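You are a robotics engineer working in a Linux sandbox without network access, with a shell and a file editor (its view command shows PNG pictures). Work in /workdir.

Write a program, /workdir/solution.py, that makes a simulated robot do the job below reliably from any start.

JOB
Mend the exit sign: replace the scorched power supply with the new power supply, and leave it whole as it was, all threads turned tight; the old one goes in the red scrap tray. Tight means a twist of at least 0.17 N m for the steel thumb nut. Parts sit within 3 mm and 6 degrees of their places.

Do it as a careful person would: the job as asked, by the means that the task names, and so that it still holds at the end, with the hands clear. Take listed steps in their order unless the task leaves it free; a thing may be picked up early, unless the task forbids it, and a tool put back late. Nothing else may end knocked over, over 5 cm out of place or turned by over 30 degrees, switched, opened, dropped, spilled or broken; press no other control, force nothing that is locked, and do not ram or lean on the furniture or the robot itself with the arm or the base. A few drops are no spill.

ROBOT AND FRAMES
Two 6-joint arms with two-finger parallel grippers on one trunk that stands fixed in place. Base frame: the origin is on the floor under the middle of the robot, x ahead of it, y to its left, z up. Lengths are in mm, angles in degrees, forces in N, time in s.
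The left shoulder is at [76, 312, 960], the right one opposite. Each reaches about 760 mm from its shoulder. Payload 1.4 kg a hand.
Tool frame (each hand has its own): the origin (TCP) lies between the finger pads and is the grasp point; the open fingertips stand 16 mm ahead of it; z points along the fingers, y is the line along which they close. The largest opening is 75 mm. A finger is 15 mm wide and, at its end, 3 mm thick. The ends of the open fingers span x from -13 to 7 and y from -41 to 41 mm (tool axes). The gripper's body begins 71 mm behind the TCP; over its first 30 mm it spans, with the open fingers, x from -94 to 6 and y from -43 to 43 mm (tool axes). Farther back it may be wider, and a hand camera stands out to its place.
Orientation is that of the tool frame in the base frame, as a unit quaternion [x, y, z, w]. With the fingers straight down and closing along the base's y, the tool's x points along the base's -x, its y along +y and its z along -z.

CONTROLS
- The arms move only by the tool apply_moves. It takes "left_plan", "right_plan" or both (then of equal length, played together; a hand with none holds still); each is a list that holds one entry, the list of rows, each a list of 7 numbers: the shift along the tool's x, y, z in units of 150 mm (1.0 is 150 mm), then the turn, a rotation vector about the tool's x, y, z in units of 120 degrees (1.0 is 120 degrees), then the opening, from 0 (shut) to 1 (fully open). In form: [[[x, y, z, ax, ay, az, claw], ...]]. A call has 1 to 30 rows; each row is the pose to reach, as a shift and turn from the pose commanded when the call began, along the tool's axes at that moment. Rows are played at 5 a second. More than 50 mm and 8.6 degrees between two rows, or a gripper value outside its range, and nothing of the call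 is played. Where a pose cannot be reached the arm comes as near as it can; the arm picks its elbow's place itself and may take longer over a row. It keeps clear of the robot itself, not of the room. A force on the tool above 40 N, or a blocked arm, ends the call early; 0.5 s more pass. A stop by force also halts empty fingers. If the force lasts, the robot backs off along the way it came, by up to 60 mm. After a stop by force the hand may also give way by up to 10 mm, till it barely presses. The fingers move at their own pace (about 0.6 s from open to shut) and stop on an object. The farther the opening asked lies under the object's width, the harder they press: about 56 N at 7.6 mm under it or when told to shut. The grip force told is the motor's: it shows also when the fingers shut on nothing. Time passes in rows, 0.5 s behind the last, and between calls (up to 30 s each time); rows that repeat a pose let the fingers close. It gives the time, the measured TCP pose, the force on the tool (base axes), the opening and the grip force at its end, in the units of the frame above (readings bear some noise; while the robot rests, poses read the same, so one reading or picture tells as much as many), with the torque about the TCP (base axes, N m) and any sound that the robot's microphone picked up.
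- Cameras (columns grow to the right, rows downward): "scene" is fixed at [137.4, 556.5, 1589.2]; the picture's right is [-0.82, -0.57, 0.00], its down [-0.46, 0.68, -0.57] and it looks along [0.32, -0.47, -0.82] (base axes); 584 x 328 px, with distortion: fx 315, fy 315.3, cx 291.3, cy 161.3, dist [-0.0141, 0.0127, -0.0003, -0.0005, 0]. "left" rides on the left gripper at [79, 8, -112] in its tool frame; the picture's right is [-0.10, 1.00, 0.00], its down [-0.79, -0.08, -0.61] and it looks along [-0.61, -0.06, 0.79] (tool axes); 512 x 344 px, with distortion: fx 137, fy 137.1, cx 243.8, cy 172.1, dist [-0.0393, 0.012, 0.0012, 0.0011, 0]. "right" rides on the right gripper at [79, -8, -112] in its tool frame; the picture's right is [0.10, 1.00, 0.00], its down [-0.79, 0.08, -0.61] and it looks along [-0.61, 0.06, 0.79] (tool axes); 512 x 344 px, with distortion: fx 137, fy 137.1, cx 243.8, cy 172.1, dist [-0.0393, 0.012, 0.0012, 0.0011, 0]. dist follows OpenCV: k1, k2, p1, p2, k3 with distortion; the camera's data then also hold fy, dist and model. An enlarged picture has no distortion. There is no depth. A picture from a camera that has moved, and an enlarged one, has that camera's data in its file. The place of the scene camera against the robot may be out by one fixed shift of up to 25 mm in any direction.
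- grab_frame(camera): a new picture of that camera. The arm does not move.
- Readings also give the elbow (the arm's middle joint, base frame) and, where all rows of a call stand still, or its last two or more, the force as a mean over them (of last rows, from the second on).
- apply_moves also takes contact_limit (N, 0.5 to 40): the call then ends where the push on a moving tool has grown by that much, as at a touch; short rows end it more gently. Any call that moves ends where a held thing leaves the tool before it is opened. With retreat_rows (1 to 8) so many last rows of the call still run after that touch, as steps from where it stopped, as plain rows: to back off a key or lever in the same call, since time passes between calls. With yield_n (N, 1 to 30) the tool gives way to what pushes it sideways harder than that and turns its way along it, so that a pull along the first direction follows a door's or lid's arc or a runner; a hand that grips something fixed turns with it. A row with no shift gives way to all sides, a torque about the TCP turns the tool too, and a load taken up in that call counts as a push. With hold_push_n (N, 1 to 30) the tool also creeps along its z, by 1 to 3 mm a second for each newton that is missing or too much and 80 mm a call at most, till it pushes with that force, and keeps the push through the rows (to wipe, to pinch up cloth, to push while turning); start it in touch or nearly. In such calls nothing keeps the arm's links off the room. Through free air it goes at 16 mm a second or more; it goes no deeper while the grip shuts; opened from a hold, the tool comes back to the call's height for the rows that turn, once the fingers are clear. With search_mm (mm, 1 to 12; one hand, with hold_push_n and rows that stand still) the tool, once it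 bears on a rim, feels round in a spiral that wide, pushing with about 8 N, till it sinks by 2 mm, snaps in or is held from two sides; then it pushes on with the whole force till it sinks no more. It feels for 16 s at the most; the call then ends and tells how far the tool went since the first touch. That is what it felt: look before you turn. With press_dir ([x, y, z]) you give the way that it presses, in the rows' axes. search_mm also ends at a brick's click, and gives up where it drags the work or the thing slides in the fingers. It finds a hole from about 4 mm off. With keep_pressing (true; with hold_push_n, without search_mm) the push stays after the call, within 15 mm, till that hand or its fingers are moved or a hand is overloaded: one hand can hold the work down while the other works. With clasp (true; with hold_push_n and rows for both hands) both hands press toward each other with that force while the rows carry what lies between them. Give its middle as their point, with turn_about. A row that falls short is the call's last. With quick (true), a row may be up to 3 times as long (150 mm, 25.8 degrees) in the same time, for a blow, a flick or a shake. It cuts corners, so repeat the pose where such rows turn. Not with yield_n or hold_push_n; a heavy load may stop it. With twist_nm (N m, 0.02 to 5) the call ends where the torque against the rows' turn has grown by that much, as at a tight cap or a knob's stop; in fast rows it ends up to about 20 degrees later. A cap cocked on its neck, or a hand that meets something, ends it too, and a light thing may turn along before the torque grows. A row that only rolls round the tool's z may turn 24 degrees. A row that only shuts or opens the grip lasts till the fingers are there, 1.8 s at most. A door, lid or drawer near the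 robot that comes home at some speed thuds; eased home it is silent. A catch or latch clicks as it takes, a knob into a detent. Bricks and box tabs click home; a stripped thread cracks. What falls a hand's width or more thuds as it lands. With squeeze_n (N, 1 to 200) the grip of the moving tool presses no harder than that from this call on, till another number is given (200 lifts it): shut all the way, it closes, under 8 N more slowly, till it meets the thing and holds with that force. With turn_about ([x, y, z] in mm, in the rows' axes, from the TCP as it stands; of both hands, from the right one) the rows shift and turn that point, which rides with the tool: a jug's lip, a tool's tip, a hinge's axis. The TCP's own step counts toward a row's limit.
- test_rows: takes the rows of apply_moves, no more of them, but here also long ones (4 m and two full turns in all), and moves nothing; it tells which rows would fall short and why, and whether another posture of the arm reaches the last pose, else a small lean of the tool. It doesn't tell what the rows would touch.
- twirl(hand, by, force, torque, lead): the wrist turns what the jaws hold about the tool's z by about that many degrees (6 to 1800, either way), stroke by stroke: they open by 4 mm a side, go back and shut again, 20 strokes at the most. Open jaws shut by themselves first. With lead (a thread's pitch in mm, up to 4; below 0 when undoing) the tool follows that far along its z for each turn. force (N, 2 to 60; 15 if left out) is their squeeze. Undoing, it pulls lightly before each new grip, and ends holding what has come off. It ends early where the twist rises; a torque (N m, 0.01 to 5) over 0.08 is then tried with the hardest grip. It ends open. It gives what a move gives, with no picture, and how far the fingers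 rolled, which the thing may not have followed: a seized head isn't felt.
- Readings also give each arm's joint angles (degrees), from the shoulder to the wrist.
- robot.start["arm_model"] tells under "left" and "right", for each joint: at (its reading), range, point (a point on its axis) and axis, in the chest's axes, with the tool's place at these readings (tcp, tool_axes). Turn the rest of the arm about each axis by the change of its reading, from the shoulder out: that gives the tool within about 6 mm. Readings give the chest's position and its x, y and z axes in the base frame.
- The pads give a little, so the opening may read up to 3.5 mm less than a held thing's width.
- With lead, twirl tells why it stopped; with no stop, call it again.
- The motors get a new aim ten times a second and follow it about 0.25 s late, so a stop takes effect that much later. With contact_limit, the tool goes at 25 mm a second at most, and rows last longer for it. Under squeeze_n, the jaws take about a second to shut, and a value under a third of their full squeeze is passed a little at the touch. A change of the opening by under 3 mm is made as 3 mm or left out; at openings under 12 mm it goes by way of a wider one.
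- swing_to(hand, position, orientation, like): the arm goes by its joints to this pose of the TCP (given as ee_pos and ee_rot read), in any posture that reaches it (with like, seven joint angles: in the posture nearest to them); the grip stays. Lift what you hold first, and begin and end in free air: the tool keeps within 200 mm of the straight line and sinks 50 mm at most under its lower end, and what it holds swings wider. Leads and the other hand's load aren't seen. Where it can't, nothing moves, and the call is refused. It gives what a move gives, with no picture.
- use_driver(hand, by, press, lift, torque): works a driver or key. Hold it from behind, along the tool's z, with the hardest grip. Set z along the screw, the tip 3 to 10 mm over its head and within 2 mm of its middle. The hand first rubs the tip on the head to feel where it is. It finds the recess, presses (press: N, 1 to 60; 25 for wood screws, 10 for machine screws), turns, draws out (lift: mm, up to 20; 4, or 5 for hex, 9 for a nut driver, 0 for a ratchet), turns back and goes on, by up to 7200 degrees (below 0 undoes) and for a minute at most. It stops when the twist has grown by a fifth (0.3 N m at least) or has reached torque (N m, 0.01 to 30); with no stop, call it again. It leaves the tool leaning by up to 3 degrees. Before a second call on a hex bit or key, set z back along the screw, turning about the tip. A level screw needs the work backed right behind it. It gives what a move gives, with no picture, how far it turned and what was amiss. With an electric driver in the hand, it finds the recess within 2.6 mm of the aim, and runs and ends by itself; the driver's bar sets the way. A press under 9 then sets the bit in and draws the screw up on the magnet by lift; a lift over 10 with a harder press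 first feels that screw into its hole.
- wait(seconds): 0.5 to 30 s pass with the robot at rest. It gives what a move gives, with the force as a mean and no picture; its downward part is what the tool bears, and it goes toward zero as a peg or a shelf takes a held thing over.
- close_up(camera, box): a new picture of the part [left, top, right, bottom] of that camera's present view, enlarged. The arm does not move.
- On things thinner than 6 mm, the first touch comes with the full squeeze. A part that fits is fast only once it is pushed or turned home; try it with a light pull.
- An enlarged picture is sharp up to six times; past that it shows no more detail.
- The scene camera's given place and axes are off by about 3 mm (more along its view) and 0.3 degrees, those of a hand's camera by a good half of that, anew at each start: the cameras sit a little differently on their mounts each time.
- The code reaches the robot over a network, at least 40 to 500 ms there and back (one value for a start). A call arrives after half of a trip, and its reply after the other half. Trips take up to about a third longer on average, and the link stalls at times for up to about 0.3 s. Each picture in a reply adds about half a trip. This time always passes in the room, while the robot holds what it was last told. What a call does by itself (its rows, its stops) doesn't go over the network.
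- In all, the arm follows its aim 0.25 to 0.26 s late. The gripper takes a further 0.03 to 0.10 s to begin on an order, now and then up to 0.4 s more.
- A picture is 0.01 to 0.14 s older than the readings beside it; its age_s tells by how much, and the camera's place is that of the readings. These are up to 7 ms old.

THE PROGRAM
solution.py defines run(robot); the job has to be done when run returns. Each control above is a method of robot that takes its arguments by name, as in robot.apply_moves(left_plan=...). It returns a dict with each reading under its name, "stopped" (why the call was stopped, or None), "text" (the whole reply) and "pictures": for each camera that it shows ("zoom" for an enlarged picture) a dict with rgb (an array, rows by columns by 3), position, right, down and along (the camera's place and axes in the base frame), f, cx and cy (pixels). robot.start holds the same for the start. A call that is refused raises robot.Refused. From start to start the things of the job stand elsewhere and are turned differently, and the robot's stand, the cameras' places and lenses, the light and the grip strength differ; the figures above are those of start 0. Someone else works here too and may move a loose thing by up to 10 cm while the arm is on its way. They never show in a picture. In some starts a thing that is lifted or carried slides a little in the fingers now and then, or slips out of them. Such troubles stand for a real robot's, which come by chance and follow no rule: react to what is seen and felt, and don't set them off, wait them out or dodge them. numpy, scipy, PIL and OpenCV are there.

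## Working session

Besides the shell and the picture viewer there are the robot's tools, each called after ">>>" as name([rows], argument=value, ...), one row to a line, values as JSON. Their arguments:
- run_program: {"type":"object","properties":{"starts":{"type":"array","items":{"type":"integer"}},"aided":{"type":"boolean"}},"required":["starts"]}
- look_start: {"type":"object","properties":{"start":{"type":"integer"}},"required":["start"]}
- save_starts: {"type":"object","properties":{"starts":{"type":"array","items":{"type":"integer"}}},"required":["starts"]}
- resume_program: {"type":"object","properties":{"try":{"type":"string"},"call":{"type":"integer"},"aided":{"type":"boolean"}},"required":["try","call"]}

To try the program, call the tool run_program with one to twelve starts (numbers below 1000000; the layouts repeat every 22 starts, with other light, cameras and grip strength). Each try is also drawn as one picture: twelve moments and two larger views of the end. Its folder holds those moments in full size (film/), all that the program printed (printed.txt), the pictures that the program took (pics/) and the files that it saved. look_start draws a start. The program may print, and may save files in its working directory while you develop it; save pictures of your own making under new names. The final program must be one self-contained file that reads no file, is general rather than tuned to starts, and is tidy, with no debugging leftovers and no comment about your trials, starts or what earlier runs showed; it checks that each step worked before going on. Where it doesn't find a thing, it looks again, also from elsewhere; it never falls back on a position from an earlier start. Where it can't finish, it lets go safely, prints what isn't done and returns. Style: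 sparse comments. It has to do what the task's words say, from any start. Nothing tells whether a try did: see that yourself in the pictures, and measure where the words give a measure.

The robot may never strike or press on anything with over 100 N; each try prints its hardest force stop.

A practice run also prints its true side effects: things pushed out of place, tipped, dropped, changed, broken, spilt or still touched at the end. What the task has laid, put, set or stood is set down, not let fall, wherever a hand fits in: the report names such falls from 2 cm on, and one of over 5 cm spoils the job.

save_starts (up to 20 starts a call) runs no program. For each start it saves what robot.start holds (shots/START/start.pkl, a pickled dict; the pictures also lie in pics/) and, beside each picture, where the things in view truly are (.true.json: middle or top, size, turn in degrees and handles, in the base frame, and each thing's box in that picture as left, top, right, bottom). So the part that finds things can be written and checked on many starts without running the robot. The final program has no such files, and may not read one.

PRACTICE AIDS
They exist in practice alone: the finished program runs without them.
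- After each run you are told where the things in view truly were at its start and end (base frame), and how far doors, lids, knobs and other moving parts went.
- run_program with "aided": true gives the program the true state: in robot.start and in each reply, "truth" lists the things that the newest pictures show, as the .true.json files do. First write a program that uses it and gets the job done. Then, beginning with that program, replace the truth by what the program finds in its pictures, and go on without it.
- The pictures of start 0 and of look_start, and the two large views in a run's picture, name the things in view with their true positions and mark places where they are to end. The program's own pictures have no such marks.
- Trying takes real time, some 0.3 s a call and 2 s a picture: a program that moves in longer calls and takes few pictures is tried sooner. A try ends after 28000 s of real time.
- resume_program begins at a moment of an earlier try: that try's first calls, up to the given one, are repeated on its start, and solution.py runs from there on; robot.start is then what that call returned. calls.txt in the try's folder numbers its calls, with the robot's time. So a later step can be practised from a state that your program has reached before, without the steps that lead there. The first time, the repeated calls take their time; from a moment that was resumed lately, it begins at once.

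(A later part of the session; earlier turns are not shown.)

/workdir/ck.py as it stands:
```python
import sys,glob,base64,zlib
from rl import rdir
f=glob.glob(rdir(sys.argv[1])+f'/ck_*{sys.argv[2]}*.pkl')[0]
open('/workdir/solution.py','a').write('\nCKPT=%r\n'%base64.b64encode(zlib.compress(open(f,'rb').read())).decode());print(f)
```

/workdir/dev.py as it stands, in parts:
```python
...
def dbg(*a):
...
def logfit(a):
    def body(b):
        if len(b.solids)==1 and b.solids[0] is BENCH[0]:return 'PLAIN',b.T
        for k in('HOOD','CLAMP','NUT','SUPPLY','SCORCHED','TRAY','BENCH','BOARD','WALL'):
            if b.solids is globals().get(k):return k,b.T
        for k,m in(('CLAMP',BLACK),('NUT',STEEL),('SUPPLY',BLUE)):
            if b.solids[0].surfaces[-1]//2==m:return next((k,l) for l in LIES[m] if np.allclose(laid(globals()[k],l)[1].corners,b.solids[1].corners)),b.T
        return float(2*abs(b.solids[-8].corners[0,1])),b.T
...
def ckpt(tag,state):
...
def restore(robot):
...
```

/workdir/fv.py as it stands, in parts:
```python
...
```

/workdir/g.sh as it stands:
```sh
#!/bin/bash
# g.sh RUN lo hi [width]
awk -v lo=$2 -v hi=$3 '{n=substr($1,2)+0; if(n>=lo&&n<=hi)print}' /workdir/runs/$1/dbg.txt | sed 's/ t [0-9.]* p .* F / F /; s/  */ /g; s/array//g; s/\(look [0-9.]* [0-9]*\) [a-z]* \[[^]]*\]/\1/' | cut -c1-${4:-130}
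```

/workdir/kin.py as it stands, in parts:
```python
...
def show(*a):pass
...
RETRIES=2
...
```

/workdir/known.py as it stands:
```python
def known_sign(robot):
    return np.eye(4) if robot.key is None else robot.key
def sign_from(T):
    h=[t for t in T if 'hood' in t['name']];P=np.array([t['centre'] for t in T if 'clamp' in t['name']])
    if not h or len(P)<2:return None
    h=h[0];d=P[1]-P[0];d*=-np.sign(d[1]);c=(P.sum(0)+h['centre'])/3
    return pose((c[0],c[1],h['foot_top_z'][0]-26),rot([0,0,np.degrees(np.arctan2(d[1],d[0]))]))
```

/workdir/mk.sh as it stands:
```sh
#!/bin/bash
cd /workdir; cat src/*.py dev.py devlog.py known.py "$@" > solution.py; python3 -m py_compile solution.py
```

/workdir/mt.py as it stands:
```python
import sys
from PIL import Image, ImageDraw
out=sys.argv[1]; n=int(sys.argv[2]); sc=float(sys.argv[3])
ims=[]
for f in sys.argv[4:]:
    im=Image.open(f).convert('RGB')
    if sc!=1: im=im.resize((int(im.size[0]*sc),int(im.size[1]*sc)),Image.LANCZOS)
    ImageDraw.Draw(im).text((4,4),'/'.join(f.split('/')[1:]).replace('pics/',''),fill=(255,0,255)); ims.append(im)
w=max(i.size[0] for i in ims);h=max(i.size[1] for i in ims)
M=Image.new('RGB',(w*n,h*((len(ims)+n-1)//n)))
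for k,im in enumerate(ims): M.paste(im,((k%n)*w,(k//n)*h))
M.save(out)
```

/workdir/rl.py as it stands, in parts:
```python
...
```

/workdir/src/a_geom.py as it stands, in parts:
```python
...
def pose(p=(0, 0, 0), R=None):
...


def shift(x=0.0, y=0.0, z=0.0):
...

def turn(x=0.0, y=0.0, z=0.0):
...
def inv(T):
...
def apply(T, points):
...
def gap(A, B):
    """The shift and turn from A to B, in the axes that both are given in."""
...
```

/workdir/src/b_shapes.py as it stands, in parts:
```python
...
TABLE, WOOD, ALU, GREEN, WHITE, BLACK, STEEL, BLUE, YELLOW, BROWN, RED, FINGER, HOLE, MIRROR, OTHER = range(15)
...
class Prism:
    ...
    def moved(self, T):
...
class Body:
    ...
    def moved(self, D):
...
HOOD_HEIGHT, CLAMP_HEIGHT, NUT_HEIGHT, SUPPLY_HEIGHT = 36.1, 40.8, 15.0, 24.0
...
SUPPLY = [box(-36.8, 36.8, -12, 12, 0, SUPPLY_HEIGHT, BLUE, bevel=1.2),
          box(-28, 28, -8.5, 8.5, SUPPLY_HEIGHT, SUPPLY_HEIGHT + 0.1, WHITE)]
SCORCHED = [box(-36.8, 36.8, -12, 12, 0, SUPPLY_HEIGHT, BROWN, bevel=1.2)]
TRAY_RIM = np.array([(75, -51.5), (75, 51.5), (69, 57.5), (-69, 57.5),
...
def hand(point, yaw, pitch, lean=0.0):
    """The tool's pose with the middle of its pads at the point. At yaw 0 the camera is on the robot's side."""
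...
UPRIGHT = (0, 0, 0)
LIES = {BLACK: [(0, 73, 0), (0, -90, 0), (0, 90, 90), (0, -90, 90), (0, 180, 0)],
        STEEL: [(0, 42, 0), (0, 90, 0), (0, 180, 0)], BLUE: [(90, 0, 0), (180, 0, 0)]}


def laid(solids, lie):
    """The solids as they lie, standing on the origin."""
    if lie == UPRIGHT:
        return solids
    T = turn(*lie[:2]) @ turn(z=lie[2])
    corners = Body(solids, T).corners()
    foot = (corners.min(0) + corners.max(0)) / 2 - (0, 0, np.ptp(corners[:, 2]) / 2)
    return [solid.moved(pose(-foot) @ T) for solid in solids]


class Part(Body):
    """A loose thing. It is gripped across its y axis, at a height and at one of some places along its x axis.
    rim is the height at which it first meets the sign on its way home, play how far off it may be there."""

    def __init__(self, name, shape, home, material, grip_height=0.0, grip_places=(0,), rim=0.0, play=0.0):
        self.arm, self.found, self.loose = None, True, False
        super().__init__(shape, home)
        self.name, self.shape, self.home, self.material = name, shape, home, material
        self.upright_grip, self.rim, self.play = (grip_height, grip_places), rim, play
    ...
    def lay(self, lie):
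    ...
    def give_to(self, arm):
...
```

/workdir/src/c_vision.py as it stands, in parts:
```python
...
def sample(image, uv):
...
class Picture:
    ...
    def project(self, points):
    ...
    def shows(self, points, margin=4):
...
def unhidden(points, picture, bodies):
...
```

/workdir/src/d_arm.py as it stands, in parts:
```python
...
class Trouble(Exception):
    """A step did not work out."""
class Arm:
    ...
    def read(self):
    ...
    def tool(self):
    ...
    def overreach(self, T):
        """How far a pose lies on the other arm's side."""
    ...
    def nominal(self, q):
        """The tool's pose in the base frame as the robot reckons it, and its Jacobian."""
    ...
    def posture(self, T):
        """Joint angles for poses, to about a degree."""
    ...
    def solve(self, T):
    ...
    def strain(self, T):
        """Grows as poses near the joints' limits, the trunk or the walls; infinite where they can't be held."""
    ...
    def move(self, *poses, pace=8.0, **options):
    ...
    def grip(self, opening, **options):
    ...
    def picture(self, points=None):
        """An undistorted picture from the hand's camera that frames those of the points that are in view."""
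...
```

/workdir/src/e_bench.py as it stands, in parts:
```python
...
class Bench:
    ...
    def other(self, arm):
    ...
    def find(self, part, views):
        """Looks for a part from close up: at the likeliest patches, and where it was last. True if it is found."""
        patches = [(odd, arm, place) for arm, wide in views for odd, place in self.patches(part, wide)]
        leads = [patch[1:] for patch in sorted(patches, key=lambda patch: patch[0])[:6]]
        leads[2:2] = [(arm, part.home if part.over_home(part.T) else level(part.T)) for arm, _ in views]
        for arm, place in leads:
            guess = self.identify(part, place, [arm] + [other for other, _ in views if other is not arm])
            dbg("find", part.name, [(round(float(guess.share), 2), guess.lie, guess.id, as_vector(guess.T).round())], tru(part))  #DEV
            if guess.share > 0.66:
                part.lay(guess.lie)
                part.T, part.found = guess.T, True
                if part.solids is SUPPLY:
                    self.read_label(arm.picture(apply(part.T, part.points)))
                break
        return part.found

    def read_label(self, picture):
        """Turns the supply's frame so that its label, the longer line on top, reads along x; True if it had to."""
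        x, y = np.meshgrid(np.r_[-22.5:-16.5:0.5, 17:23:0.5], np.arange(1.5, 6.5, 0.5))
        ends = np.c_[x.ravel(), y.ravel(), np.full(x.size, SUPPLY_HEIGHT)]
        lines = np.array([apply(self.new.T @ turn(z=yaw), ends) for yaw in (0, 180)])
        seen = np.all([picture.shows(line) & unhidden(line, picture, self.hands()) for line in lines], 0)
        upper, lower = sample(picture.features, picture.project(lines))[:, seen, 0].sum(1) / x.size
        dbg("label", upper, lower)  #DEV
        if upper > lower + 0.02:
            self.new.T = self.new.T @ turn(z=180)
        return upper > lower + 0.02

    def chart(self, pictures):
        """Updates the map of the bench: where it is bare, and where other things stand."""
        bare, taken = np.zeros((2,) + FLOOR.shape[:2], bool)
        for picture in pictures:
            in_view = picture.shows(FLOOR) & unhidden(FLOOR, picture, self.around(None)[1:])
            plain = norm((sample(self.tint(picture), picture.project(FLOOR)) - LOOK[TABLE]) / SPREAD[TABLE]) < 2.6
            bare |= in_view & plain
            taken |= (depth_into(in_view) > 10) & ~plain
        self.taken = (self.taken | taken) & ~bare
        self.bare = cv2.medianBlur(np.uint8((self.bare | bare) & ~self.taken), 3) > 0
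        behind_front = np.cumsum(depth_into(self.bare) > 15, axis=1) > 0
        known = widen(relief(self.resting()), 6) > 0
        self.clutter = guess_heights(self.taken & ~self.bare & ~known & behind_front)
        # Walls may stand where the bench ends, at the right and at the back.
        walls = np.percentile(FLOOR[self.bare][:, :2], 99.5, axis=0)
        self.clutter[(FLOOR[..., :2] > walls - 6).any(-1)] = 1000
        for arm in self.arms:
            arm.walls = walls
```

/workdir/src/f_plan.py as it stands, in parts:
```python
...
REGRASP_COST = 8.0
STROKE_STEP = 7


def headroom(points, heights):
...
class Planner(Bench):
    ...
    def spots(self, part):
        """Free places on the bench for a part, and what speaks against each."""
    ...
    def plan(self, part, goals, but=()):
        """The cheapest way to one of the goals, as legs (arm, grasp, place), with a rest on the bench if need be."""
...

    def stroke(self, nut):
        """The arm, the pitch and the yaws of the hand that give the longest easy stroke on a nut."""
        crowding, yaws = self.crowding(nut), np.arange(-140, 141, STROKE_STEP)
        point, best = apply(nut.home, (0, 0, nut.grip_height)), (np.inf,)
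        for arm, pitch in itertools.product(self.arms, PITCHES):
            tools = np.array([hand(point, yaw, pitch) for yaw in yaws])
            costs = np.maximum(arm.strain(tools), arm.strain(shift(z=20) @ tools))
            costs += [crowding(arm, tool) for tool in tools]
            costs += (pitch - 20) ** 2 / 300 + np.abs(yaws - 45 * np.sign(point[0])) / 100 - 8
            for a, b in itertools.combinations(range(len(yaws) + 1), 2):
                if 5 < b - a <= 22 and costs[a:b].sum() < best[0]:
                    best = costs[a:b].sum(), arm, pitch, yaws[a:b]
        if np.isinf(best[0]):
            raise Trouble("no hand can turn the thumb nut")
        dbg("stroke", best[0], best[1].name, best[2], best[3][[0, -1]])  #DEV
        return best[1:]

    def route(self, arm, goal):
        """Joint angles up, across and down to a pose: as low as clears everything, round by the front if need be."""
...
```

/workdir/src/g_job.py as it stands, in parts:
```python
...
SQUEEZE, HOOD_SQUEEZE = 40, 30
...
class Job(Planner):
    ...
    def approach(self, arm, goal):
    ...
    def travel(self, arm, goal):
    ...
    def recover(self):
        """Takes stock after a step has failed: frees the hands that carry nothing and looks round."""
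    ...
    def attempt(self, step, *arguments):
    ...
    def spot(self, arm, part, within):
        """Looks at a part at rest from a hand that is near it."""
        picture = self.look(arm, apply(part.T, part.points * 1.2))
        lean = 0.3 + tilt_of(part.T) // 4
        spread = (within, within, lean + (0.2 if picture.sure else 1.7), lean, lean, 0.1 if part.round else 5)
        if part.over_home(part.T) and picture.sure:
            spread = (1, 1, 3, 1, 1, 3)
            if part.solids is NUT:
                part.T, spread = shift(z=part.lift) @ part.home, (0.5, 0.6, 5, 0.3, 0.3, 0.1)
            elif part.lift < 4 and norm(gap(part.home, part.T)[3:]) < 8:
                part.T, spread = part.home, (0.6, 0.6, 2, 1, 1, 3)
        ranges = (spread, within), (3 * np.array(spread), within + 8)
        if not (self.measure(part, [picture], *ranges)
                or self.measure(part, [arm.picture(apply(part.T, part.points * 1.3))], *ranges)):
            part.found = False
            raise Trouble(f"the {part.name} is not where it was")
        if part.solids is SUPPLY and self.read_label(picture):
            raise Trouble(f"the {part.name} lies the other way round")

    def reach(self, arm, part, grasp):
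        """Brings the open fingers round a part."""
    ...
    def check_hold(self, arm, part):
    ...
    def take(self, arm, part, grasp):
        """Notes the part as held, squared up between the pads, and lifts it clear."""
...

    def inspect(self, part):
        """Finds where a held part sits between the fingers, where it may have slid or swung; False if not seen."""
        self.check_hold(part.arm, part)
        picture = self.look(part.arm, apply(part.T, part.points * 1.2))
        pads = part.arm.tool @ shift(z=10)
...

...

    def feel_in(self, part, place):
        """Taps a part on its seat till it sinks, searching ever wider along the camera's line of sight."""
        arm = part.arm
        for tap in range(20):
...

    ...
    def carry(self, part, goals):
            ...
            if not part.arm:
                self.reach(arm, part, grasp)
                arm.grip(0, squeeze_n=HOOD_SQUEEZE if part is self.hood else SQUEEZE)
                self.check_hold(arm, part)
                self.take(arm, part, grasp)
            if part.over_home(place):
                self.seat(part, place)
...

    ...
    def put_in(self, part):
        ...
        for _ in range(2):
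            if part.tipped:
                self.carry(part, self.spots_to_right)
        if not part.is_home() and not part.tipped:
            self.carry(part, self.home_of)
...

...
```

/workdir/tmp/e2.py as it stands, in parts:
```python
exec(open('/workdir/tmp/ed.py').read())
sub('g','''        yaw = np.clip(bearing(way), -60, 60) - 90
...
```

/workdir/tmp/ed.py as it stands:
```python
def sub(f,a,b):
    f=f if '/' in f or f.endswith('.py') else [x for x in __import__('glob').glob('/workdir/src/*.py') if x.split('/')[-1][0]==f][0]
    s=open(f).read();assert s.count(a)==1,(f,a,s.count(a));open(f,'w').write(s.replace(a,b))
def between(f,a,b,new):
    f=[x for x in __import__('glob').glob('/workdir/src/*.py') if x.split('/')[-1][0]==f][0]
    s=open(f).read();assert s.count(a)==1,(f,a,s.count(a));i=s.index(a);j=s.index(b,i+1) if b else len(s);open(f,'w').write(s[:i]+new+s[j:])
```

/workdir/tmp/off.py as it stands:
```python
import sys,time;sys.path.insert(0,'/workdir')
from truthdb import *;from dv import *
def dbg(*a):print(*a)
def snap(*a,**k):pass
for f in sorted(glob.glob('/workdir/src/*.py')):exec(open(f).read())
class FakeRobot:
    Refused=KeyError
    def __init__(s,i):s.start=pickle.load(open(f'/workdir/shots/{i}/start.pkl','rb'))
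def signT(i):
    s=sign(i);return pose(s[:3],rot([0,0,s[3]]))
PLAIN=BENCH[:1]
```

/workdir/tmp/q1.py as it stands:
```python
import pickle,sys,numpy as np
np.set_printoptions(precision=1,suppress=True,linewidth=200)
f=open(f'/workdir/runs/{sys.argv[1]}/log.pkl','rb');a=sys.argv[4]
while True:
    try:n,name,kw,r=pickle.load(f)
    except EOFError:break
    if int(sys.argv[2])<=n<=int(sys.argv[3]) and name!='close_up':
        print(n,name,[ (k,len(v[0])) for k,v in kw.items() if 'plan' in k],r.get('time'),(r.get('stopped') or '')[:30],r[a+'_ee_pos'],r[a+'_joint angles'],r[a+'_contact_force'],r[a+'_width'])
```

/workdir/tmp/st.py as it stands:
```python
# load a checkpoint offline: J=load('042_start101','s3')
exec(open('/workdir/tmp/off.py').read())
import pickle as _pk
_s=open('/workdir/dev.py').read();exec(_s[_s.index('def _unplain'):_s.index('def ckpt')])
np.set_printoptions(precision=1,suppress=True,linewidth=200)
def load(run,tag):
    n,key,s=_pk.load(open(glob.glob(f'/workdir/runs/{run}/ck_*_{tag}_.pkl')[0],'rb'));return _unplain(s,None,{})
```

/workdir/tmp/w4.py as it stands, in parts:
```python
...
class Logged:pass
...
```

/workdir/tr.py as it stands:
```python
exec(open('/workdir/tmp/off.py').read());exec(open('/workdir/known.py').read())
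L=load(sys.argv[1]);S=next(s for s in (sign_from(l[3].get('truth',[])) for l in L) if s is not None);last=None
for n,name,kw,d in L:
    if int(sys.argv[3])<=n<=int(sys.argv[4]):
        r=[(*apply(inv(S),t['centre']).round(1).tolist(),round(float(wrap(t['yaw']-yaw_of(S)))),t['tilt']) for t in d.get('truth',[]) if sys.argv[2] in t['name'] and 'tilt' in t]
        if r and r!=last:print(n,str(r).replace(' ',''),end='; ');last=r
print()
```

```bash
cd /workdir && grep " plan " runs/043_start105/dbg.txt | head -9 | cut -c1-200; ./g.sh 043_start104 145 195 170 | grep -v " fit\|label\|arrived\|route" | head -20; ./g.sh 043_start104 231 330 170 | grep  "plan\|TROUB\|find \|DONE" | head -20; python3 tmp/q1.py 043_start104 150 153 right;python3 tmp/q1.py 043_start104 196 199 left; ls runs/043_start105/chart*; python3 mt.py tmp/m1.png 2 1.6 runs/043_start105/chart_*
```

```text
[19] plan new supply 15.76 22 [('right', array([-3., -0., 26.]), 20, array([  12., -114.]), 60, -30), ('right', array([ 3., -0., 26.]), 20, array([0., 0.]), 0, 90)]
[19] plan hood 13.27 22 [('right', array([13., -0., 33.]), 20, array([396.,  90.]), 165, -105)]
[19] plan scorched supply 0.22 22 [('right', array([ 3., -0., 26.]), 20, array([294., -52.]), 5, 95)]
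[59] plan left thumb nut 2.15 22 [('right', array([ 5.,  3., 20.]), 30, array([-84., -90.]), -150, -24)]
[103] plan right thumb nut 1.84 22 [('right', array([-3., -2., 18.]), 20, array([216.,   6.]), 150, 89)]
[108] plan right end clamp 2.16 22 [('right', array([-3., -0., 39.]), 20, array([ 132., -102.]), 180, 90)]
[121] plan left end clamp 7.02 22 [('right', array([ 3., -0., 39.]), 20, array([ -84., -162.]), -105, -15)]
[132] plan hood 12.99 22 [('right', array([56., -0., 32.]), 35, array([-288., -102.]), -60, 30)]
[144] plan hood 12.21 22 [('right', array([55., -0., 31.]), 35, array([-264.,   18.]), -60, 30)]
[145] CKPT s6_
[145] DONE take off the hood cpu 46.23 time 558.7
[145] plan scorched supply 7.63 22 [('right', ([25., -0., 25.]), 30, ([317., -64.]), -36, 54)]
[150] reach scorched supply [1.13 0.07 1.95]
[153] TROUBLE a pose is out of the right arm's reach
[157] plan scorched supply 0.27 22 [('right', ([23., -0., 23.]), 30, ([317., -64.]), -36, 54)]
[159] !! apply_moves pop None None
[163] down [-0.03 -3.15 0.41 -0.71 -0.05 -0.53] F [-0.7, -1.1, 4.7] T [-0.05, 0.06, 0.02] w 23.4 30.6 
[165] CKPT s7_
[165] DONE put the scorched supply in the tray cpu 49.15 time 601.7
[165] plan new supply 2.21 22 [('left', ([-3., -0., 26.]), 20, ([0., 0.]), 0, -90)]
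[171] reach new supply [-0.97 1.6 -0.16]
[175] !! apply_moves None stopped in row 1 (left hand): the held thing left the tool; the commanded pose is now the measured one None
[175] TROUBLE stopped in row 1 (left hand): the held thing left the tool; the commanded pose is now the measured one
[186] rivals [(1.72, (90, 0, 0), 17), (1.1, (90, 0, 0), -158), (0.88, (180, 0, 0), 27)]
[186] find new supply [(0.99, (90, 0, 0), 256, ([ 3., -24., 26., 0., 0., 17.]))] [([4.3, -22.9, 38.0], 17, 90)]
[186] plan new supply 18.86 22 [('left', ([-18., -0., 24.]), 20, ([ 225., -133.]), 120, 30)]
[190] reach new supply [ 1.61 1.15 -1.61]
[238] plan new supply 17.33 8 [('right', ([-18., -0., 24.]), 20, ([ 223., -131.]), 135, 45)]
[254] find new supply [(1.0, (0, 0, 0), 414, ([ 211., -147., 0., -0., -0., 134.]))] [([211.3, -147.4, 12.0], 134, 0)]
[255] plan new supply 27.15 22 [('right', ([-2., -0., 26.]), 12, ([ 72., -162.]), 30, -60), ('right', ([25., -0., 25.]), 30, ([0., 0.]), 0, 90)]
[262] TROUBLE stopped in row 16 (right hand): the held thing left the tool; the commanded pose is now the measured one
[273] find new supply [(0.99, (90, 0, 0), 518, ([ 146., -174., 0., -0., -1., 59.]))] [([146.2, -173.7, 12.0], 59, 90)]
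[273] plan new supply 23.53 22 [('right', ([-18., -0., 24.]), 20, ([ 223., -131.]), 135, 45)]
[289] find new supply [(1.0, (0, 0, 0), 542, ([ 209., -148., 0., -0., -0., 135.]))] [([209.2, -148.2, 12.0], 135, 0)]
[290] plan new supply 35.86 22 [('right', ([-4., -0., 26.]), 25, ([ 180., -162.]), -150, 120), ('right', ([25., -0., 25.]), 30, ([0., 0.]), 0, 90)]
[320] DONE put in the new supply cpu 120.42 time 933.5
[320] plan hood 0.73 22 [('left', ([-13., -0., 33.]), 20, ([0., 0.]), 0, -90)]
151 apply_moves [('right_plan', 1)] 576.6  [499.4, 46.7, 788.6] [33.9, 68.7, 0.0, 42.2, 53.1, 63.2, -55.6] [-4.6, -2.2, 0.6] 23.4
152 apply_moves [('right_plan', 6)] 578.6  [499.2, 46.2, 790.4] [34.0, 69.3, 0.0, 40.3, 54.9, 63.7, -55.7] [-7.8, -2.9, -10.5] 23.4
153 apply_moves [('right_plan', 9)] 581.2  [499.2, 45.6, 791.3] [34.2, 71.9, 0.0, 34.6, 59.3, 64.4, -55.9] [-6.1, -0.8, -12.4] 23.4
196 apply_moves [('left_plan', 5)] 678.1  [352.6, -168.7, 804.7] [60.7, 46.1, 0.0, 116.4, -41.8, 113.6, 91.9] [-0.6, 2.0, 1.2] 23.4
198 apply_moves [('left_plan', 10)] 681.5  [355.2, -168.2, 769.9] [60.6, 53.1, 0.0, 114.7, -47.5, 114.0, 91.9] [0.0, 1.5, 1.1] 23.4
199 apply_moves [('left_plan', 14)] 684.7  [323.1, -149.2, 818.2] [63.5, 40.1, 0.0, 125.3, -44.8, 116.4, 93.5] [0.2, -1.2, -1.9] 46.3
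runs/043_start105/chart_144_survey.png
runs/043_start105/chart_149_survey.png
runs/043_start105/chart_153_survey.png
runs/043_start105/chart_19_survey.png
```

View /workdir/tmp/m1.png

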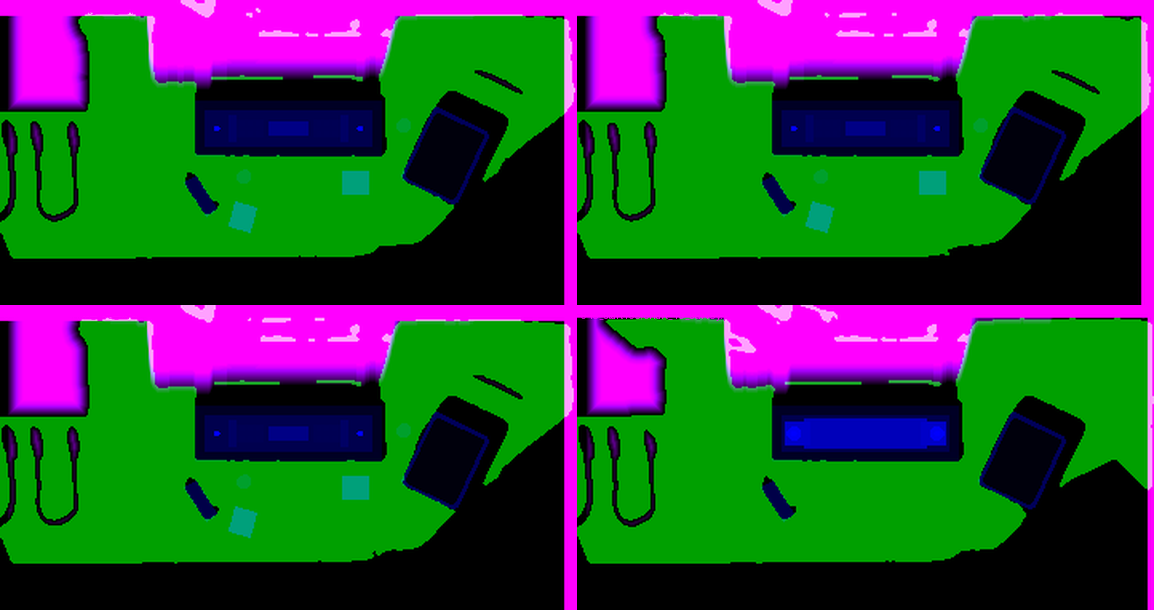

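```bash
cd /workdir && cat > tmp/e3.py <<'E'
exec(open('/workdir/tmp/ed.py').read())
sub('b','''BLUE: [(90, 0, 0), (180, 0, 0)]}''','''BLUE: [(90, 0, 0), (180, 0, 0)],
        GREEN: [(90, 0, 0), (-90, 0, 0), (180, 0, 0)]}''')
between('b','def laid(solids, lie):','class Part(Body)','''def lying(solids, lie):
    """The pose in which the solids lie that way on the origin."""
    T = turn(*lie[:2]) @ turn(z=lie[2])
    corners = Body(solids, T).corners()
    foot = (corners.min(0) + corners.max(0)) / 2 - (0, 0, np.ptp(corners[:, 2]) / 2)
    return pose(-foot) @ T


def laid(solids, lie):
    return solids if lie == UPRIGHT else [solid.moved(lying(solids, lie)) for solid in solids]


''')
sub('b','''SCORCHED = [''','''# Where a top is darker than it would be the other way round: by the label's longer line, and by the arrow.
DARK_MARKS = {
    BLUE: [(x, y, SUPPLY_HEIGHT) for x in np.r_[-22.5:-16.5:0.5, 17:23:0.5] for y in np.arange(1.5, 6.5, 0.5)],
    GREEN: [(x, y, HOOD_HEIGHT) for x in range(-84, -70) for y in range(-4, 5)]}
SCORCHED = [''')
between('e','    def read_label(self, picture):','    def chart(','''    def read_label(self, part, picture):
        """Turns a part's frame so that the print on its top reads along x; True if it had to."""
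        if part.tipped or part.material not in DARK_MARKS:
            return False
        marks = np.array([apply(part.T @ turn(z=yaw), DARK_MARKS[part.material]) for yaw in (0, 180)])
        seen = (picture.shows(marks) & unhidden(marks, picture, self.hands())).all(0)
        dark, light = (sample(picture.features, picture.project(marks))[..., 0] * seen).mean(1)
        dbg("label", dark, light)  #DEV
        if dark > light + 0.02:
            part.T = part.T @ turn(z=180)
        return dark > light + 0.02

''')
sub('e','''                if part.solids is SUPPLY:
                    self.read_label(arm.picture(apply(part.T, part.points)))
''','''                self.read_label(part, arm.picture(apply(part.T, part.points)))
''')
sub('g','''        if part.solids is SUPPLY and self.read_label(picture):''','''        if self.read_label(part, picture):''')
sub('f','''    def stroke(self, nut):''','''    def meeting(self, part):
        """A pose in the air for a tipped part that one hand holds, and a grasp on its top for the other hand."""
        giver, taker, crowding = part.arm, self.other(part.arm), self.crowding(part)
        middles = np.array([shift(x, y, z) for x in range(-300, 101, 80) for y in (-120, -60) for z in (140, 200)])
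        turns = np.array([turn(z=yaw) @ turn(y=slope) @ turn(roll)
                          for yaw in range(0, 360, 15) for slope in (-20, 0, 20) for roll in range(-120, 121, 15)])
        places = (middles[:, None] @ turns).reshape(-1, 4, 4)
        grasps = [lying(part.shape, part.lie) @ turn(z=yaw) @ hand((0, -50, part.upright_grip[0]), 0, pitch)
                  for yaw in (-90, 90) for pitch in (5, 20, 35)]
        grasps = [grasp for grasp in grasps if grasp[0, 3] * inv(part.place)[0, 3] < 0]

        def effort(arm, tools):
            return arm.strain(tools) + arm.strain(tools @ BACK_OFF) + np.maximum(arm.overreach(tools), 0) / 20

        costs = effort(giver, places @ inv(part.place)) + [effort(taker, places @ grasp) for grasp in grasps]
        costs += (places[:, 2, 3] - places[:, 1, 3]) / 60
        for hold, k in zip(*np.unravel_index(costs.argsort(None)[:np.isfinite(costs).sum()], costs.shape)):
            hands = (giver, places[k] @ inv(part.place)), (taker, places[k] @ grasps[hold])
            if not any(crowding(arm, T) for arm, tool in hands for T in (tool, tool @ BACK_OFF)):
                dbg("meeting", costs[hold, k], places[k][:3, 3], [arm.posture(tool).round() for arm, tool in hands])  #DEV
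                return places[k], grasps[hold]
        raise Trouble(f"there is no way to right the {part.name}")

    def stroke(self, nut):''')
sub('f','''STROKE_STEP = 7
''','''STROKE_STEP = 7
BACK_OFF = shift(z=-70)
''')
sub('g','''    def feel_in(self, part, place):''','''    def hand_over(self, part):
        """Rights a long part by passing it from one hand to the other, and sets it down."""
        giver, grasp, _ = self.plan(part, self.spots(part))[0]
        self.failed_holds.append((giver, grasp))
        self.pick(giver, part, grasp)
        self.inspect(part)
        taker, (place, grasp) = self.other(giver), self.meeting(part)
        self.approach(giver, place @ inv(part.place))
        self.travel(taker, part.T @ grasp @ BACK_OFF)
        taker.move(part.T @ grasp, opening=75)
        taker.grip(0, squeeze_n=HOOD_SQUEEZE)
        show(taker, f"handed {gap(taker.tool, part.T @ grasp)}")  #DEV
        if abs(taker.width - np.ptp(part.shape[0].corners[:, 1])) < 4:
            part.T = part.T @ lying(part.shape, part.lie)
            part.lay(UPRIGHT)
            part.give_to(taker)
        free = self.other(part.arm)
        free.move(free.tool @ BACK_OFF, opening=75)
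        self.carry(part, self.spots)

    def feel_in(self, part, place):''')
sub('g','''                self.reach(arm, part, grasp)
                arm.grip(0, squeeze_n=HOOD_SQUEEZE if part is self.hood else SQUEEZE)
                self.check_hold(arm, part)
                self.take(arm, part, grasp)
''','''                self.pick(arm, part, grasp)
''')
sub('g','''    def inspect(self, part):''','''    def pick(self, arm, part, grasp):
        self.reach(arm, part, grasp)
        arm.grip(0, squeeze_n=HOOD_SQUEEZE if part is self.hood else SQUEEZE)
        self.check_hold(arm, part)
        self.take(arm, part, grasp)

    def inspect(self, part):''')
sub('g','''            if part.tipped:
                self.carry(part, self.spots_to_right)
''','''            if part.tipped and part is self.hood:
                self.hand_over(part)
            elif part.tipped:
                self.carry(part, self.spots_to_right)
''')
E
python3 tmp/e3.py; cat ex8.py; ls runs/043_start106/ck*; ./g.sh 043_start106 128 139 170 | grep -v "  fit"; cat tmp/k1.txt | cut -c1-150; sed -n 1,40p devlog.py
```

```text
def upgrade(J):
    for p in J.parts:
        if not hasattr(p,'shape'):
            p.shape,p.upright_grip=p.solids,(p.grip_height,p.grip_places);p.lay(UPRIGHT)
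def tip(J,p,axis):
    lie=p.lie;p.lie=axis;p.tipped=True
    def goals(p):
        places,costs=J.spots(p);back=turn(*-np.array(axis[:2]))@shift(z=-p.height/2)
        return places@shift(z=(10 if axis[0] else 3+(abs(axis[1])>70)*25)-apply(back,p.points)[:,2].min())@back,2*costs
    global RIGHTING_PITCHES;old=RIGHTING_PITCHES
    if abs(axis[1])>70:RIGHTING_PITCHES=(-30,)
    try:J.carry(p,goals)
    except Trouble as e:dbg('TROUBLE in tip',e)
    RIGHTING_PITCHES=old
def right(J,p):
    if not p.found:raise Trouble('lost')
    for _ in range(2):
        if p.tipped:J.carry(p,J.spots_to_right)
    if p.tipped:raise Trouble('still tipped')
def run(robot):
    global RETRIES;RETRIES=2
    robot=Logged(robot);J=restore(robot);upgrade(J);J.reserved=[]
    for p,axes in TESTS(J):
        try:
            dbg('TEST',p.name,axes)
            for a in axes:
                if p.found:tip(J,p,a)
            J.attempt(right,J,p)
        except Trouble as e:dbg('FAILED',e);p.found=True
runs/043_start106/ck_108_s3_.pkl
runs/043_start106/ck_119_s4_.pkl
runs/043_start106/ck_131_s5_.pkl
runs/043_start106/ck_19_s1_.pkl
runs/043_start106/ck_62_s2_.pkl
[128] fit70 look 0.89 182 [-0.13 -0.02 0.41 0.11 -0.27 0. ]
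[128] fit71 left end clamp 0.84 99 [ 0.8 -0.09 -0.4 -0.05 0.46 -0.32]
[129] down [-0.59 -0.62 0.16 -0.3 0.12 0.31] F [-0.6, 0.8, 4.3] T [0.08, -0.04, 0.0] w 41.3 36.4 
[131] fit74 look 0.94 244 [ 1.31 0.46 -0.13 0.09 -0.13 0.04]
[131] fit75 left end clamp 0.94 116 [1.74 0.06 0.54 0.04 0.08 0.42]
[131] CKPT s5_
[131] DONE take off the left end clamp cpu 52.65 time 541.1
[131] plan hood 3.92 22 [('left', ([-13., -0., 33.]), 20, ([-192., -102.]), 0, -90)]
[131] route inf 71.92 300 0
[132] arrived [ 0.79 -1. 1.04 -0.37 0.04 -0.1 ]
[133] fit76 look 0.96 344 [-3.38 1.2 -0.63 0.01 0.2 0.15]
[133] fit77 hood 0.96 235 [ 0.18 -0.02 -0.2 0.02 -0.07 -0. ]
[135] fit78 look 0.96 309 [-3.29 1.2 -0.17 0.02 0.14 0.25]
[135] fit79 hood 0.95 255 [ 0.2 -0.04 -0.19 0.02 -0.09 -0.03]
[135] reach hood [ 0.78 -0.11 0.91]
[137] route inf 121.79 300 0
[138] !! apply_moves None stopped in row 8 (left hand): the held thing left the tool; the commanded pose is now the measured one None
[138] TROUBLE stopped in row 8 (left hand): the held thing left the tool; the commanded pose is now the measured one
import pickle as _pk, time as _tm
class Logged:
    def __init__(s,r):
        s._r=r; s.key=None; _R[0]=s; s.start=r.start; s.Refused=r.Refused; s._f=open('log.pkl','wb'); s._n=0; s._k=0; s._put('start',{},r.start)
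    def _put(s,name,kw,rep):
        d={k:v for k,v in rep.items() if k!='pictures'}
        _pk.dump((s._n,name,kw,d),s._f); s._f.flush(); s._n+=1
        if 'truth' in rep: s.truth=rep['truth'];s.key=sign_from(s.truth) if s.key is None else s.key
        if name!='close_up' and (rep.get('heard') or rep.get('stopped')) or rep.get('refused'):dbg('!!',name,rep.get('heard'),rep.get('stopped'),rep.get('refused'))
    def __getattr__(s,name):
        f=getattr(s._r,name)
        def call(**kw):
            try: rep=f(**kw)
            except s.Refused as e:
                s._put(name,kw,{'refused':str(e)}); raise
            s._put(name,kw,rep)
            if name=='close_up':
                rep={'pictures':{'zoom':dict(rep['pictures']['zoom'],id=s._k)}};s._k+=1
            return rep
        return call
```

```bash
cd /workdir && pgrep -fa kin.py; cat tmp/k1.txt | cut -c1-150; sed -i "s/for k,m in(('CLAMP',BLACK),('NUT',STEEL),('SUPPLY',BLUE)):/for k,m in(('CLAMP',BLACK),('NUT',STEEL),('SUPPLY',BLUE),('HOOD',GREEN)):/" dev.py && cat > ex9.py <<'E'
def tip(J,p,angle):
    def goals(p):
        places,costs=J.spots(p);back=turn(angle)@shift(z=-p.height/2)
        return places@shift(z=10-apply(back,p.points)[:,2].min())@back,2*costs
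    try:J.carry(p,goals)
    except Trouble as e:dbg('TROUBLE in tip',e)
def run(robot):
    global RETRIES;RETRIES=2
    robot=Logged(robot);J=restore(robot);J.reserved=[]
    for a in J.arms:a.take(robot.start);a.q_command=a.q;a.command=a.nominal(a.q)[0]
    J.arms[0].opening=0;J.hood.found=False;J.hood.T=shift(0,-30,100)
    try:
        J.recover()
        J.attempt(J.put_in,J.hood);ckpt('h1_',J)
        tip(J,J.hood,62);ckpt('h2_',J)
        J.attempt(J.put_in,J.hood)
    except Exception as e:print('CRASH',repr(e)[:80]);dbg('FAILED',__import__('traceback').format_exc())
E
./mk.sh ex9.py; cat > tmp/q3.py <<'E'
exec(open('/workdir/tmp/st.py').read())
for run in('043_start106','043_start105'):
  for lie in LIES[GREEN][1:]:
    J=load(run,'s5');J.reserved=[];p=J.hood;p.lay(lie);p.T=shift(-10,-120)@turn(z=5);t=time.time()
    a,g,_=J.plan(p,J.spots(p))[0];a.q=a.solve(shift(z=10)@p.T@g);a.correction=np.eye(4);p.T=a.tool@inv(g);p.give_to(a)
    place,gr=J.meeting(p);print(time.time()-t,len(J.route(a,place@inv(p.place))),len(J.route(J.other(a),place@gr@BACK_OFF)))
    for T in(place@g,place@gr):T=inv(a.stand)@T;print(T[:3,3],T[:3,2],T[:3,0])
E
python3 tmp/q3.py 2>&1 | cut -c1-220
```

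```text
0 ok cpu 59 rows 2136 trunk 82 cost 17 legs 18 zmax 289 ['moved scorched supply [-17. -98.] 157 (0, 0, 0)', "Trouble('')"]
plan hood 3.5323769150153983 22 [('left', array([-49.,  -0.,  43.]), 20, array([ -48., -102.]), 0, -90)]
meeting 3.3333333333333335 [100. -60. 140.] [array([ 46.,  22., 144., -57., 107., -95.]), array([ 17.,  29., 102.,  24.,  35., -45.])]
route inf 76.87705650897422 300 0
route inf 178.82765860656784 300 0
0.8858551979064941 19 15
[433.1  48.3 909.4] [ 0.8 -0.4 -0.3] [0.5 0.8 0.2]
[429.7 -55.4 882.6] [-0.   0.8 -0.5] [-0.3 -0.5 -0.8]
plan hood 3.5990435851590026 22 [('left', array([-49.,  -0.,  31.]), 20, array([ -48., -102.]), 0, -90)]
meeting 23.85940434739442 [ 20. -60. 200.] [array([  4.,  25., 138., -60.,  25.,  98.]), array([ 25.,  53., 100., -71.,  17., -64.])]
route inf 65.11704262602944 300 0
route inf 188.51427126361983 300 0
0.7892026901245117 25 26
[412.5 106.5 959. ] [ 0.4 -0.9 -0.1] [-0.9 -0.4  0.3]
[508.2  82.7 924.6] [-0.1  1.   0. ] [ 0.9  0.1 -0.3]
plan hood 8.601252848180994 22 [('right', array([49., -0., 43.]), 20, array([-252., -126.]), -45, 45)]
meeting 4.333333333333333 [-220. -120.  140.] [array([ 18.,  33., 132., -57.,  56., -95.]), array([ 26.,  46.,  63.,  46.,  61., -21.])]
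route inf 180.87648256430379 300 0
route inf 216.21922295236374 300 0
0.8465580940246582 32 16
[532.7 -91.  895.6] [ 0.6  0.8 -0.2] [ 0.8 -0.6 -0.1]
[493.1   8.1 905.3] [ 0.1 -0.6 -0.8] [-0.6  0.6 -0.6]
plan hood 9.5186874005502 22 [('right', array([51., -0., 30.]), 30, array([-264., -102.]), -60, 30)]
meeting 4.768610178841504 [-300. -120.  140.] [array([ 13.,  60.,  80., -26.,  26.,  86.]), array([ 11.,  71.,  78., -63.,  23., -67.])]
route inf 88.37887056172237 300 0
route inf 120.51427126361985 300 0
0.7854037284851074 27 25
[559.8 -11.9 901.9] [ 0.2  1.  -0.2] [-0.9  0.2  0.3]
[643.6  42.3 866.9] [ 0.2 -1.   0. ] [ 0.9  0.2 -0.3]
```

```bash
cd /workdir && ./mk.sh ex9.py && python3 ck.py 43_106 s5
```

```text
/workdir/runs/043_start106/ck_131_s5_.pkl
```

>>> resume_program(try="043_start106", call=138, aided=true)

```text
start 106: the program ran to its end; ended at 637 s after 45 calls; force stops 0; side effects: none; picture: runs/044_start106/film.png
truly, at the start (base frame, mm): green sign hood middle [527.0, 93.0, 784.0], turned -88.0 degrees; black end clamp middle [522.0, 220.0, 786.0], turned -88.0 degrees; black end clamp middle [532.0, -35.0, 786.0], turned 92.0 degrees; new power supply middle [608.0, 331.0, 752.0], turned -102.0 degrees; steel thumb nut middle [522.0, 226.0, 814.0], turned -88.0 degrees; steel thumb nut middle [532.0, -41.0, 814.0], turned -88.0 degrees; scrap tray top [492.0, -184.0, 744.0], turned -78.0 degrees; blue plug lead middle [390.0, 520.0, 743.0]; red plug lead middle [386.0, 635.0, 743.0]; blue barrel plug middle [478.0, 490.0, 747.0], turned -88.0 degrees; blue barrel plug middle [475.0, 556.0, 747.0], turned -88.0 degrees; red scrap tray middle [492.0, -184.0, 755.0], turned -78.0 degrees; red barrel plug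 middle [474.0, 605.0, 747.0], turned -88.0 degrees; red barrel plug middle [471.0, 671.0, 747.0], turned -88.0 degrees; exit sign leaflet middle [671.0, 51.0, 889.0], turned -85.0 degrees
truly, at the end (base frame, mm): green sign hood middle [414.0, 181.0, 758.0], turned -88.0 degrees; black end clamp middle [509.0, 373.0, 760.0], turned -87.0 degrees; black end clamp middle [363.0, -172.0, 760.0], turned 92.0 degrees; new power supply middle [608.0, 331.0, 752.0], turned -102.0 degrees; steel thumb nut middle [511.0, 312.0, 747.0], turned -172.0 degrees; steel thumb nut middle [393.0, -108.0, 747.0], turned -85.0 degrees; scorched power supply middle [527.0, 93.0, 773.0], turned -88.0 degrees; scrap tray top [492.0, -184.0, 744.0], turned -78.0 degrees; exit sign leaflet middle [671.0, 51.0, 889.0], turned -85.0 degrees; red scrap tray middle [492.0, -184.0, 755.0], turned -78.0 degrees; blue barrel plug middle [478.0, 490.0, 747.0], turned -88.0 degrees; blue plug lead middle [390.0, 520.0, 743.0]; blue barrel plug middle [475.0, 556.0, 747.0], turned -88.0 degrees
CRASH Trouble('the hood is not where it was')
```

```bash
cd /workdir && ./g.sh 044_start106 0 999 200 | grep -v "look\|route\|arrived" | head -40; python3 tr.py 44_106 hood 0 999 | cut -c1-700
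```

```text
[0] !! start None stopped in row 8 (left hand): the held thing left the tool; the commanded pose is now the measured one None
[142] rivals [(1.3, (180, 0, 0), -179), (1.3, (0, 0, 0), 0), (1.3, (180, 0, 0), 1)]
[142] find hood [(0.71, (180, 0, 0), 100, ([ -10., -146., 6., -2., 12., -179.]))] []
[143] plan hood 3.97 22 [('left', ([49., -0., 31.]), 20, ([ -48., -102.]), 180, -90)]
[145] fit116 hood 0.78 79 [-0.36 5.79 -8.67 1.3 -2.82 -0.21]
[147] fit118 hood 0.83 76 [ 0.01 -0.14 -1.31 -0.47 -0.02 -0.47]
[147] reach hood [-1.05 2.58 0.34]
[148] TROUBLE the hood is not between the fingers
[157] plan hood 4.23 22 [('right', ([-49., -0., 31.]), 20, ([ 36., -102.]), 180, 90)]
[160] fit123 hood 0.7 73 [ 0.98 -2.63 0.3 -0.24 -0.87 0.23]
[162] fit127 hood 0.76 85 [-1. -3.91 0.02 -8.07 0.56 -0.49]
[162] reach hood [-2.03 1.28 0.99]
[163] TROUBLE the hood is not between the fingers
[172] plan hood 12.92 22 [('left', ([51., -0., 30.]), 30, ([ -48., -102.]), 180, -90)]
[175] fit131 hood 0.12 8 [-2.38 -4.64 -0.11 0.04 0. -1.23]
[176] fit133 hood 0.12 9 [ 0.36 0.08 0.04 -0.04 -0.04 1.23]
[176] TROUBLE the hood is not where it was
[176] FAILED Traceback (most recent call last):
 File "solution.py", line 1857, in run
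 J.attempt(J.put_in,J.hood);ckpt('h1_',J)
 ~~~~~~~~~^^^^^^^^^^^^^^^^^
 File "solution.py", line 1427, in attempt
 return step(*arguments)
 File "solution.py", line 1700, in put_in
 self.hand_over(part)
 ~~~~~~~~~~~~~~^^^^^^
 File "solution.py", line 1556, in hand_over
 self.pick(giver, part, grasp)
 ~~~~~~~~~^^^^^^^^^^^^^^^^^^^^
 File "solution.py", line 1500, in pick
 self.reach(arm, part, grasp)
 ~~~~~~~~~~^^^^^^^^^^^^^^^^^^
 File "solution.py", line 1467, in reach
 self.spot(arm, part, 12)
 ~~~~~~~~~^^^^^^^^^^^^^^^
 File "solution.py", line 1457, in spot
 raise Trouble(f"the {part.name} is not where it was")
<run_path>.Trouble: the hood is not where it was

148 [(12.3,-36.7,44.0,18,180)]; 174 [(-78.2,-23.7,44.0,17,180)]; 
```

```bash
cd /workdir && python3 tmp/q1.py 044_start106 15 19 left | cut -c1-170; python3 tmp/q1.py 044_start106 30 33 right | cut -c1-170; python3 fv.py r44_106 100 116 118 127
```

```text
(no output)
```

View /workdir/tmp/m1.png

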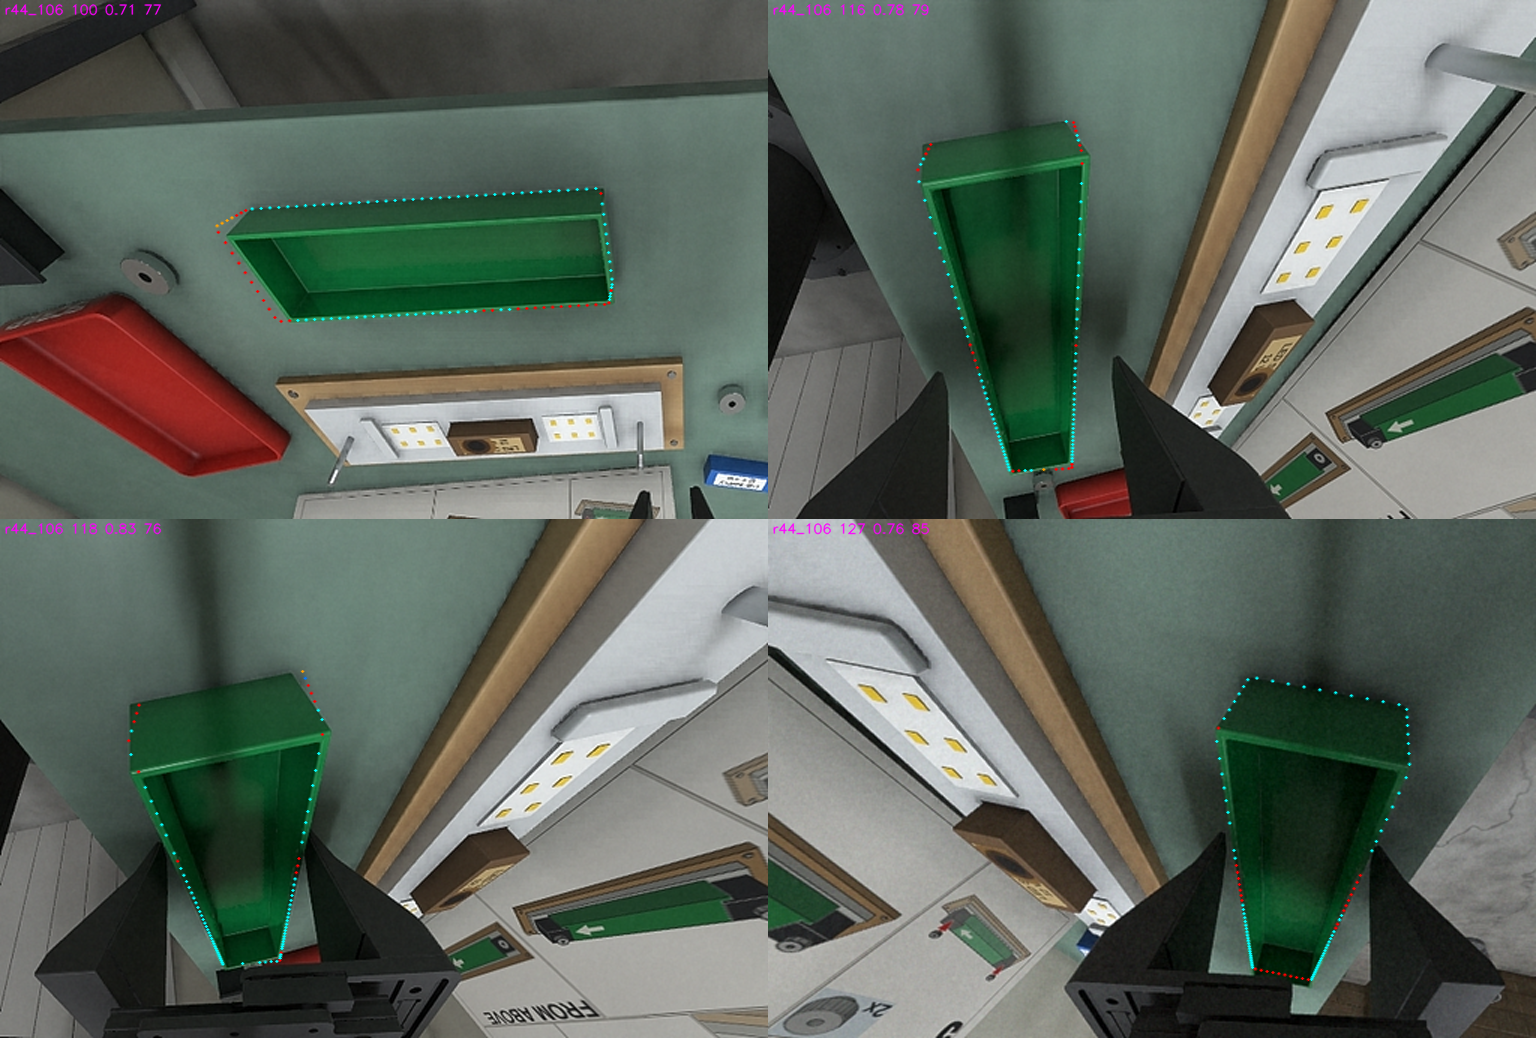

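```bash
cd /workdir && python3 tmp/q1.py 044_start106 146 151 left | cut -c1-170; python3 tmp/q1.py 044_start106 163 163 right | cut -c1-170; ./g.sh 044_start106 0 163 200 | grep "look"; python3 tr.py 43_106 hood 136 160 | cut -c1-300; cat fv.py
```

```text
146 apply_moves [('left_plan', 10)] 586.8  [370.5, 141.6, 769.1] [25.3, 23.6, 0.0, 131.2, 4.5, 73.9, -57.4] [0.4, 0.2, 1.6] 74.9
148 apply_moves [('left_plan', 1)] 589.2  [369.8, 140.6, 767.9] [25.4, 23.8, 0.0, 131.2, 4.4, 73.6, -57.7] [1.0, -0.1, 1.3] 59.1
149 wait [] 590.5  [369.8, 140.7, 767.9] [25.4, 23.8, 0.0, 131.2, 4.4, 73.6, -57.8] [0.3, -0.3, 3.1] 59.1
150 apply_moves [('left_plan', 1)] 591.7  [370.1, 141.1, 768.1] [25.2, 23.8, 0.0, 131.2, 4.5, 73.4, -57.9] [-0.1, -0.4, 0.7] 71.0
151 wait [] 593.0  [370.1, 141.1, 768.1] [25.2, 23.8, 0.0, 131.2, 4.5, 73.4, -57.9] [-0.8, 0.1, 0.6] 71.0
163 apply_moves [('right_plan', 1)] 615.5  [373.3, 56.3, 772.6] [49.7, 44.6, 0.0, 92.2, 22.0, 82.7, -42.5] [-0.2, -0.1, 1.4] 58.8
[137] fit0 look 0.97 450 [ 0.68 0.26 0.11 -0.15 0.12 -0.25]
[138] fit1 look 0.94 379 [-0.99 0.11 -0.07 -0.05 0.11 0.06]
[145] fit114 look 0.94 237 [-2.35 3.16 0.12 -0.13 0.14 0.13]
[147] fit117 look 0.95 161 [-0.06 1.36 0.58 -0.12 0.17 -0.12]
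[154] fit120 look 0.97 455 [ 0.49 0.16 0.43 -0.04 -0.01 -0.31]
[155] fit121 look 0.94 378 [-0.82 0.28 -0.17 -0.03 0.11 0.01]
[160] fit122 look 0.94 241 [ 2.46 2.23 -0.07 -0.14 -0.14 -0.04]
[162] fit125 look 0.96 217 [ 1.98 1.39 0.08 -0.2 -0.07 -0.06]
136 [(-0.4,-1.0,44.0,0,0)]; 137 [(-1.5,-3.9,58.0,0,1)]; 
exec(open('/workdir/tmp/off.py').read())
def fits(r):
    f=open(rdir(r)+'/fits.pkl','rb');L=[]
    while True:
        try:L.append(pickle.load(f))
        except EOFError:return L
def zooms(r):
    Z=sorted(glob.glob(rdir(r)+'/pics/*zoom.png'),key=lambda f:int(f.split('/')[-1].split('_')[0]))
    n=sum(l[1]=='close_up' for l in load(r));return Z[len(Z)-n:]
def args(d,Z):
    d=dict(d);d.pop('call');P=[]
    for i,T in d['pictures']:
        p=Picture(pic(Z[i]));p.T=T;P.append(p)
    d['pictures']=P
    for k in('bodies','others','carried'):d[k]=[Body(globals()[b] if isinstance(b,str) else laid(globals()[b[0]],b[1]) if isinstance(b,tuple) else gripper_solids(b),T) for b,T in d[k]]
    return d
if __name__=='__main__':
    ims=[]
    for a in sys.argv[1:]:
        if a[0]=='r':L=fits(a[1:]);Z=zooms(a[1:]);r=a;continue
        d=args(L[int(a)],Z);F=Fit(**d)
        for p in d['pictures']:ims.append(draw(p,[F],1.5 if len(sys.argv)<7 else 1,f'{r} {a} {F.share:.2f} {F.count}'))
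    save(ims,2 if len(sys.argv)<7 else 3)
```

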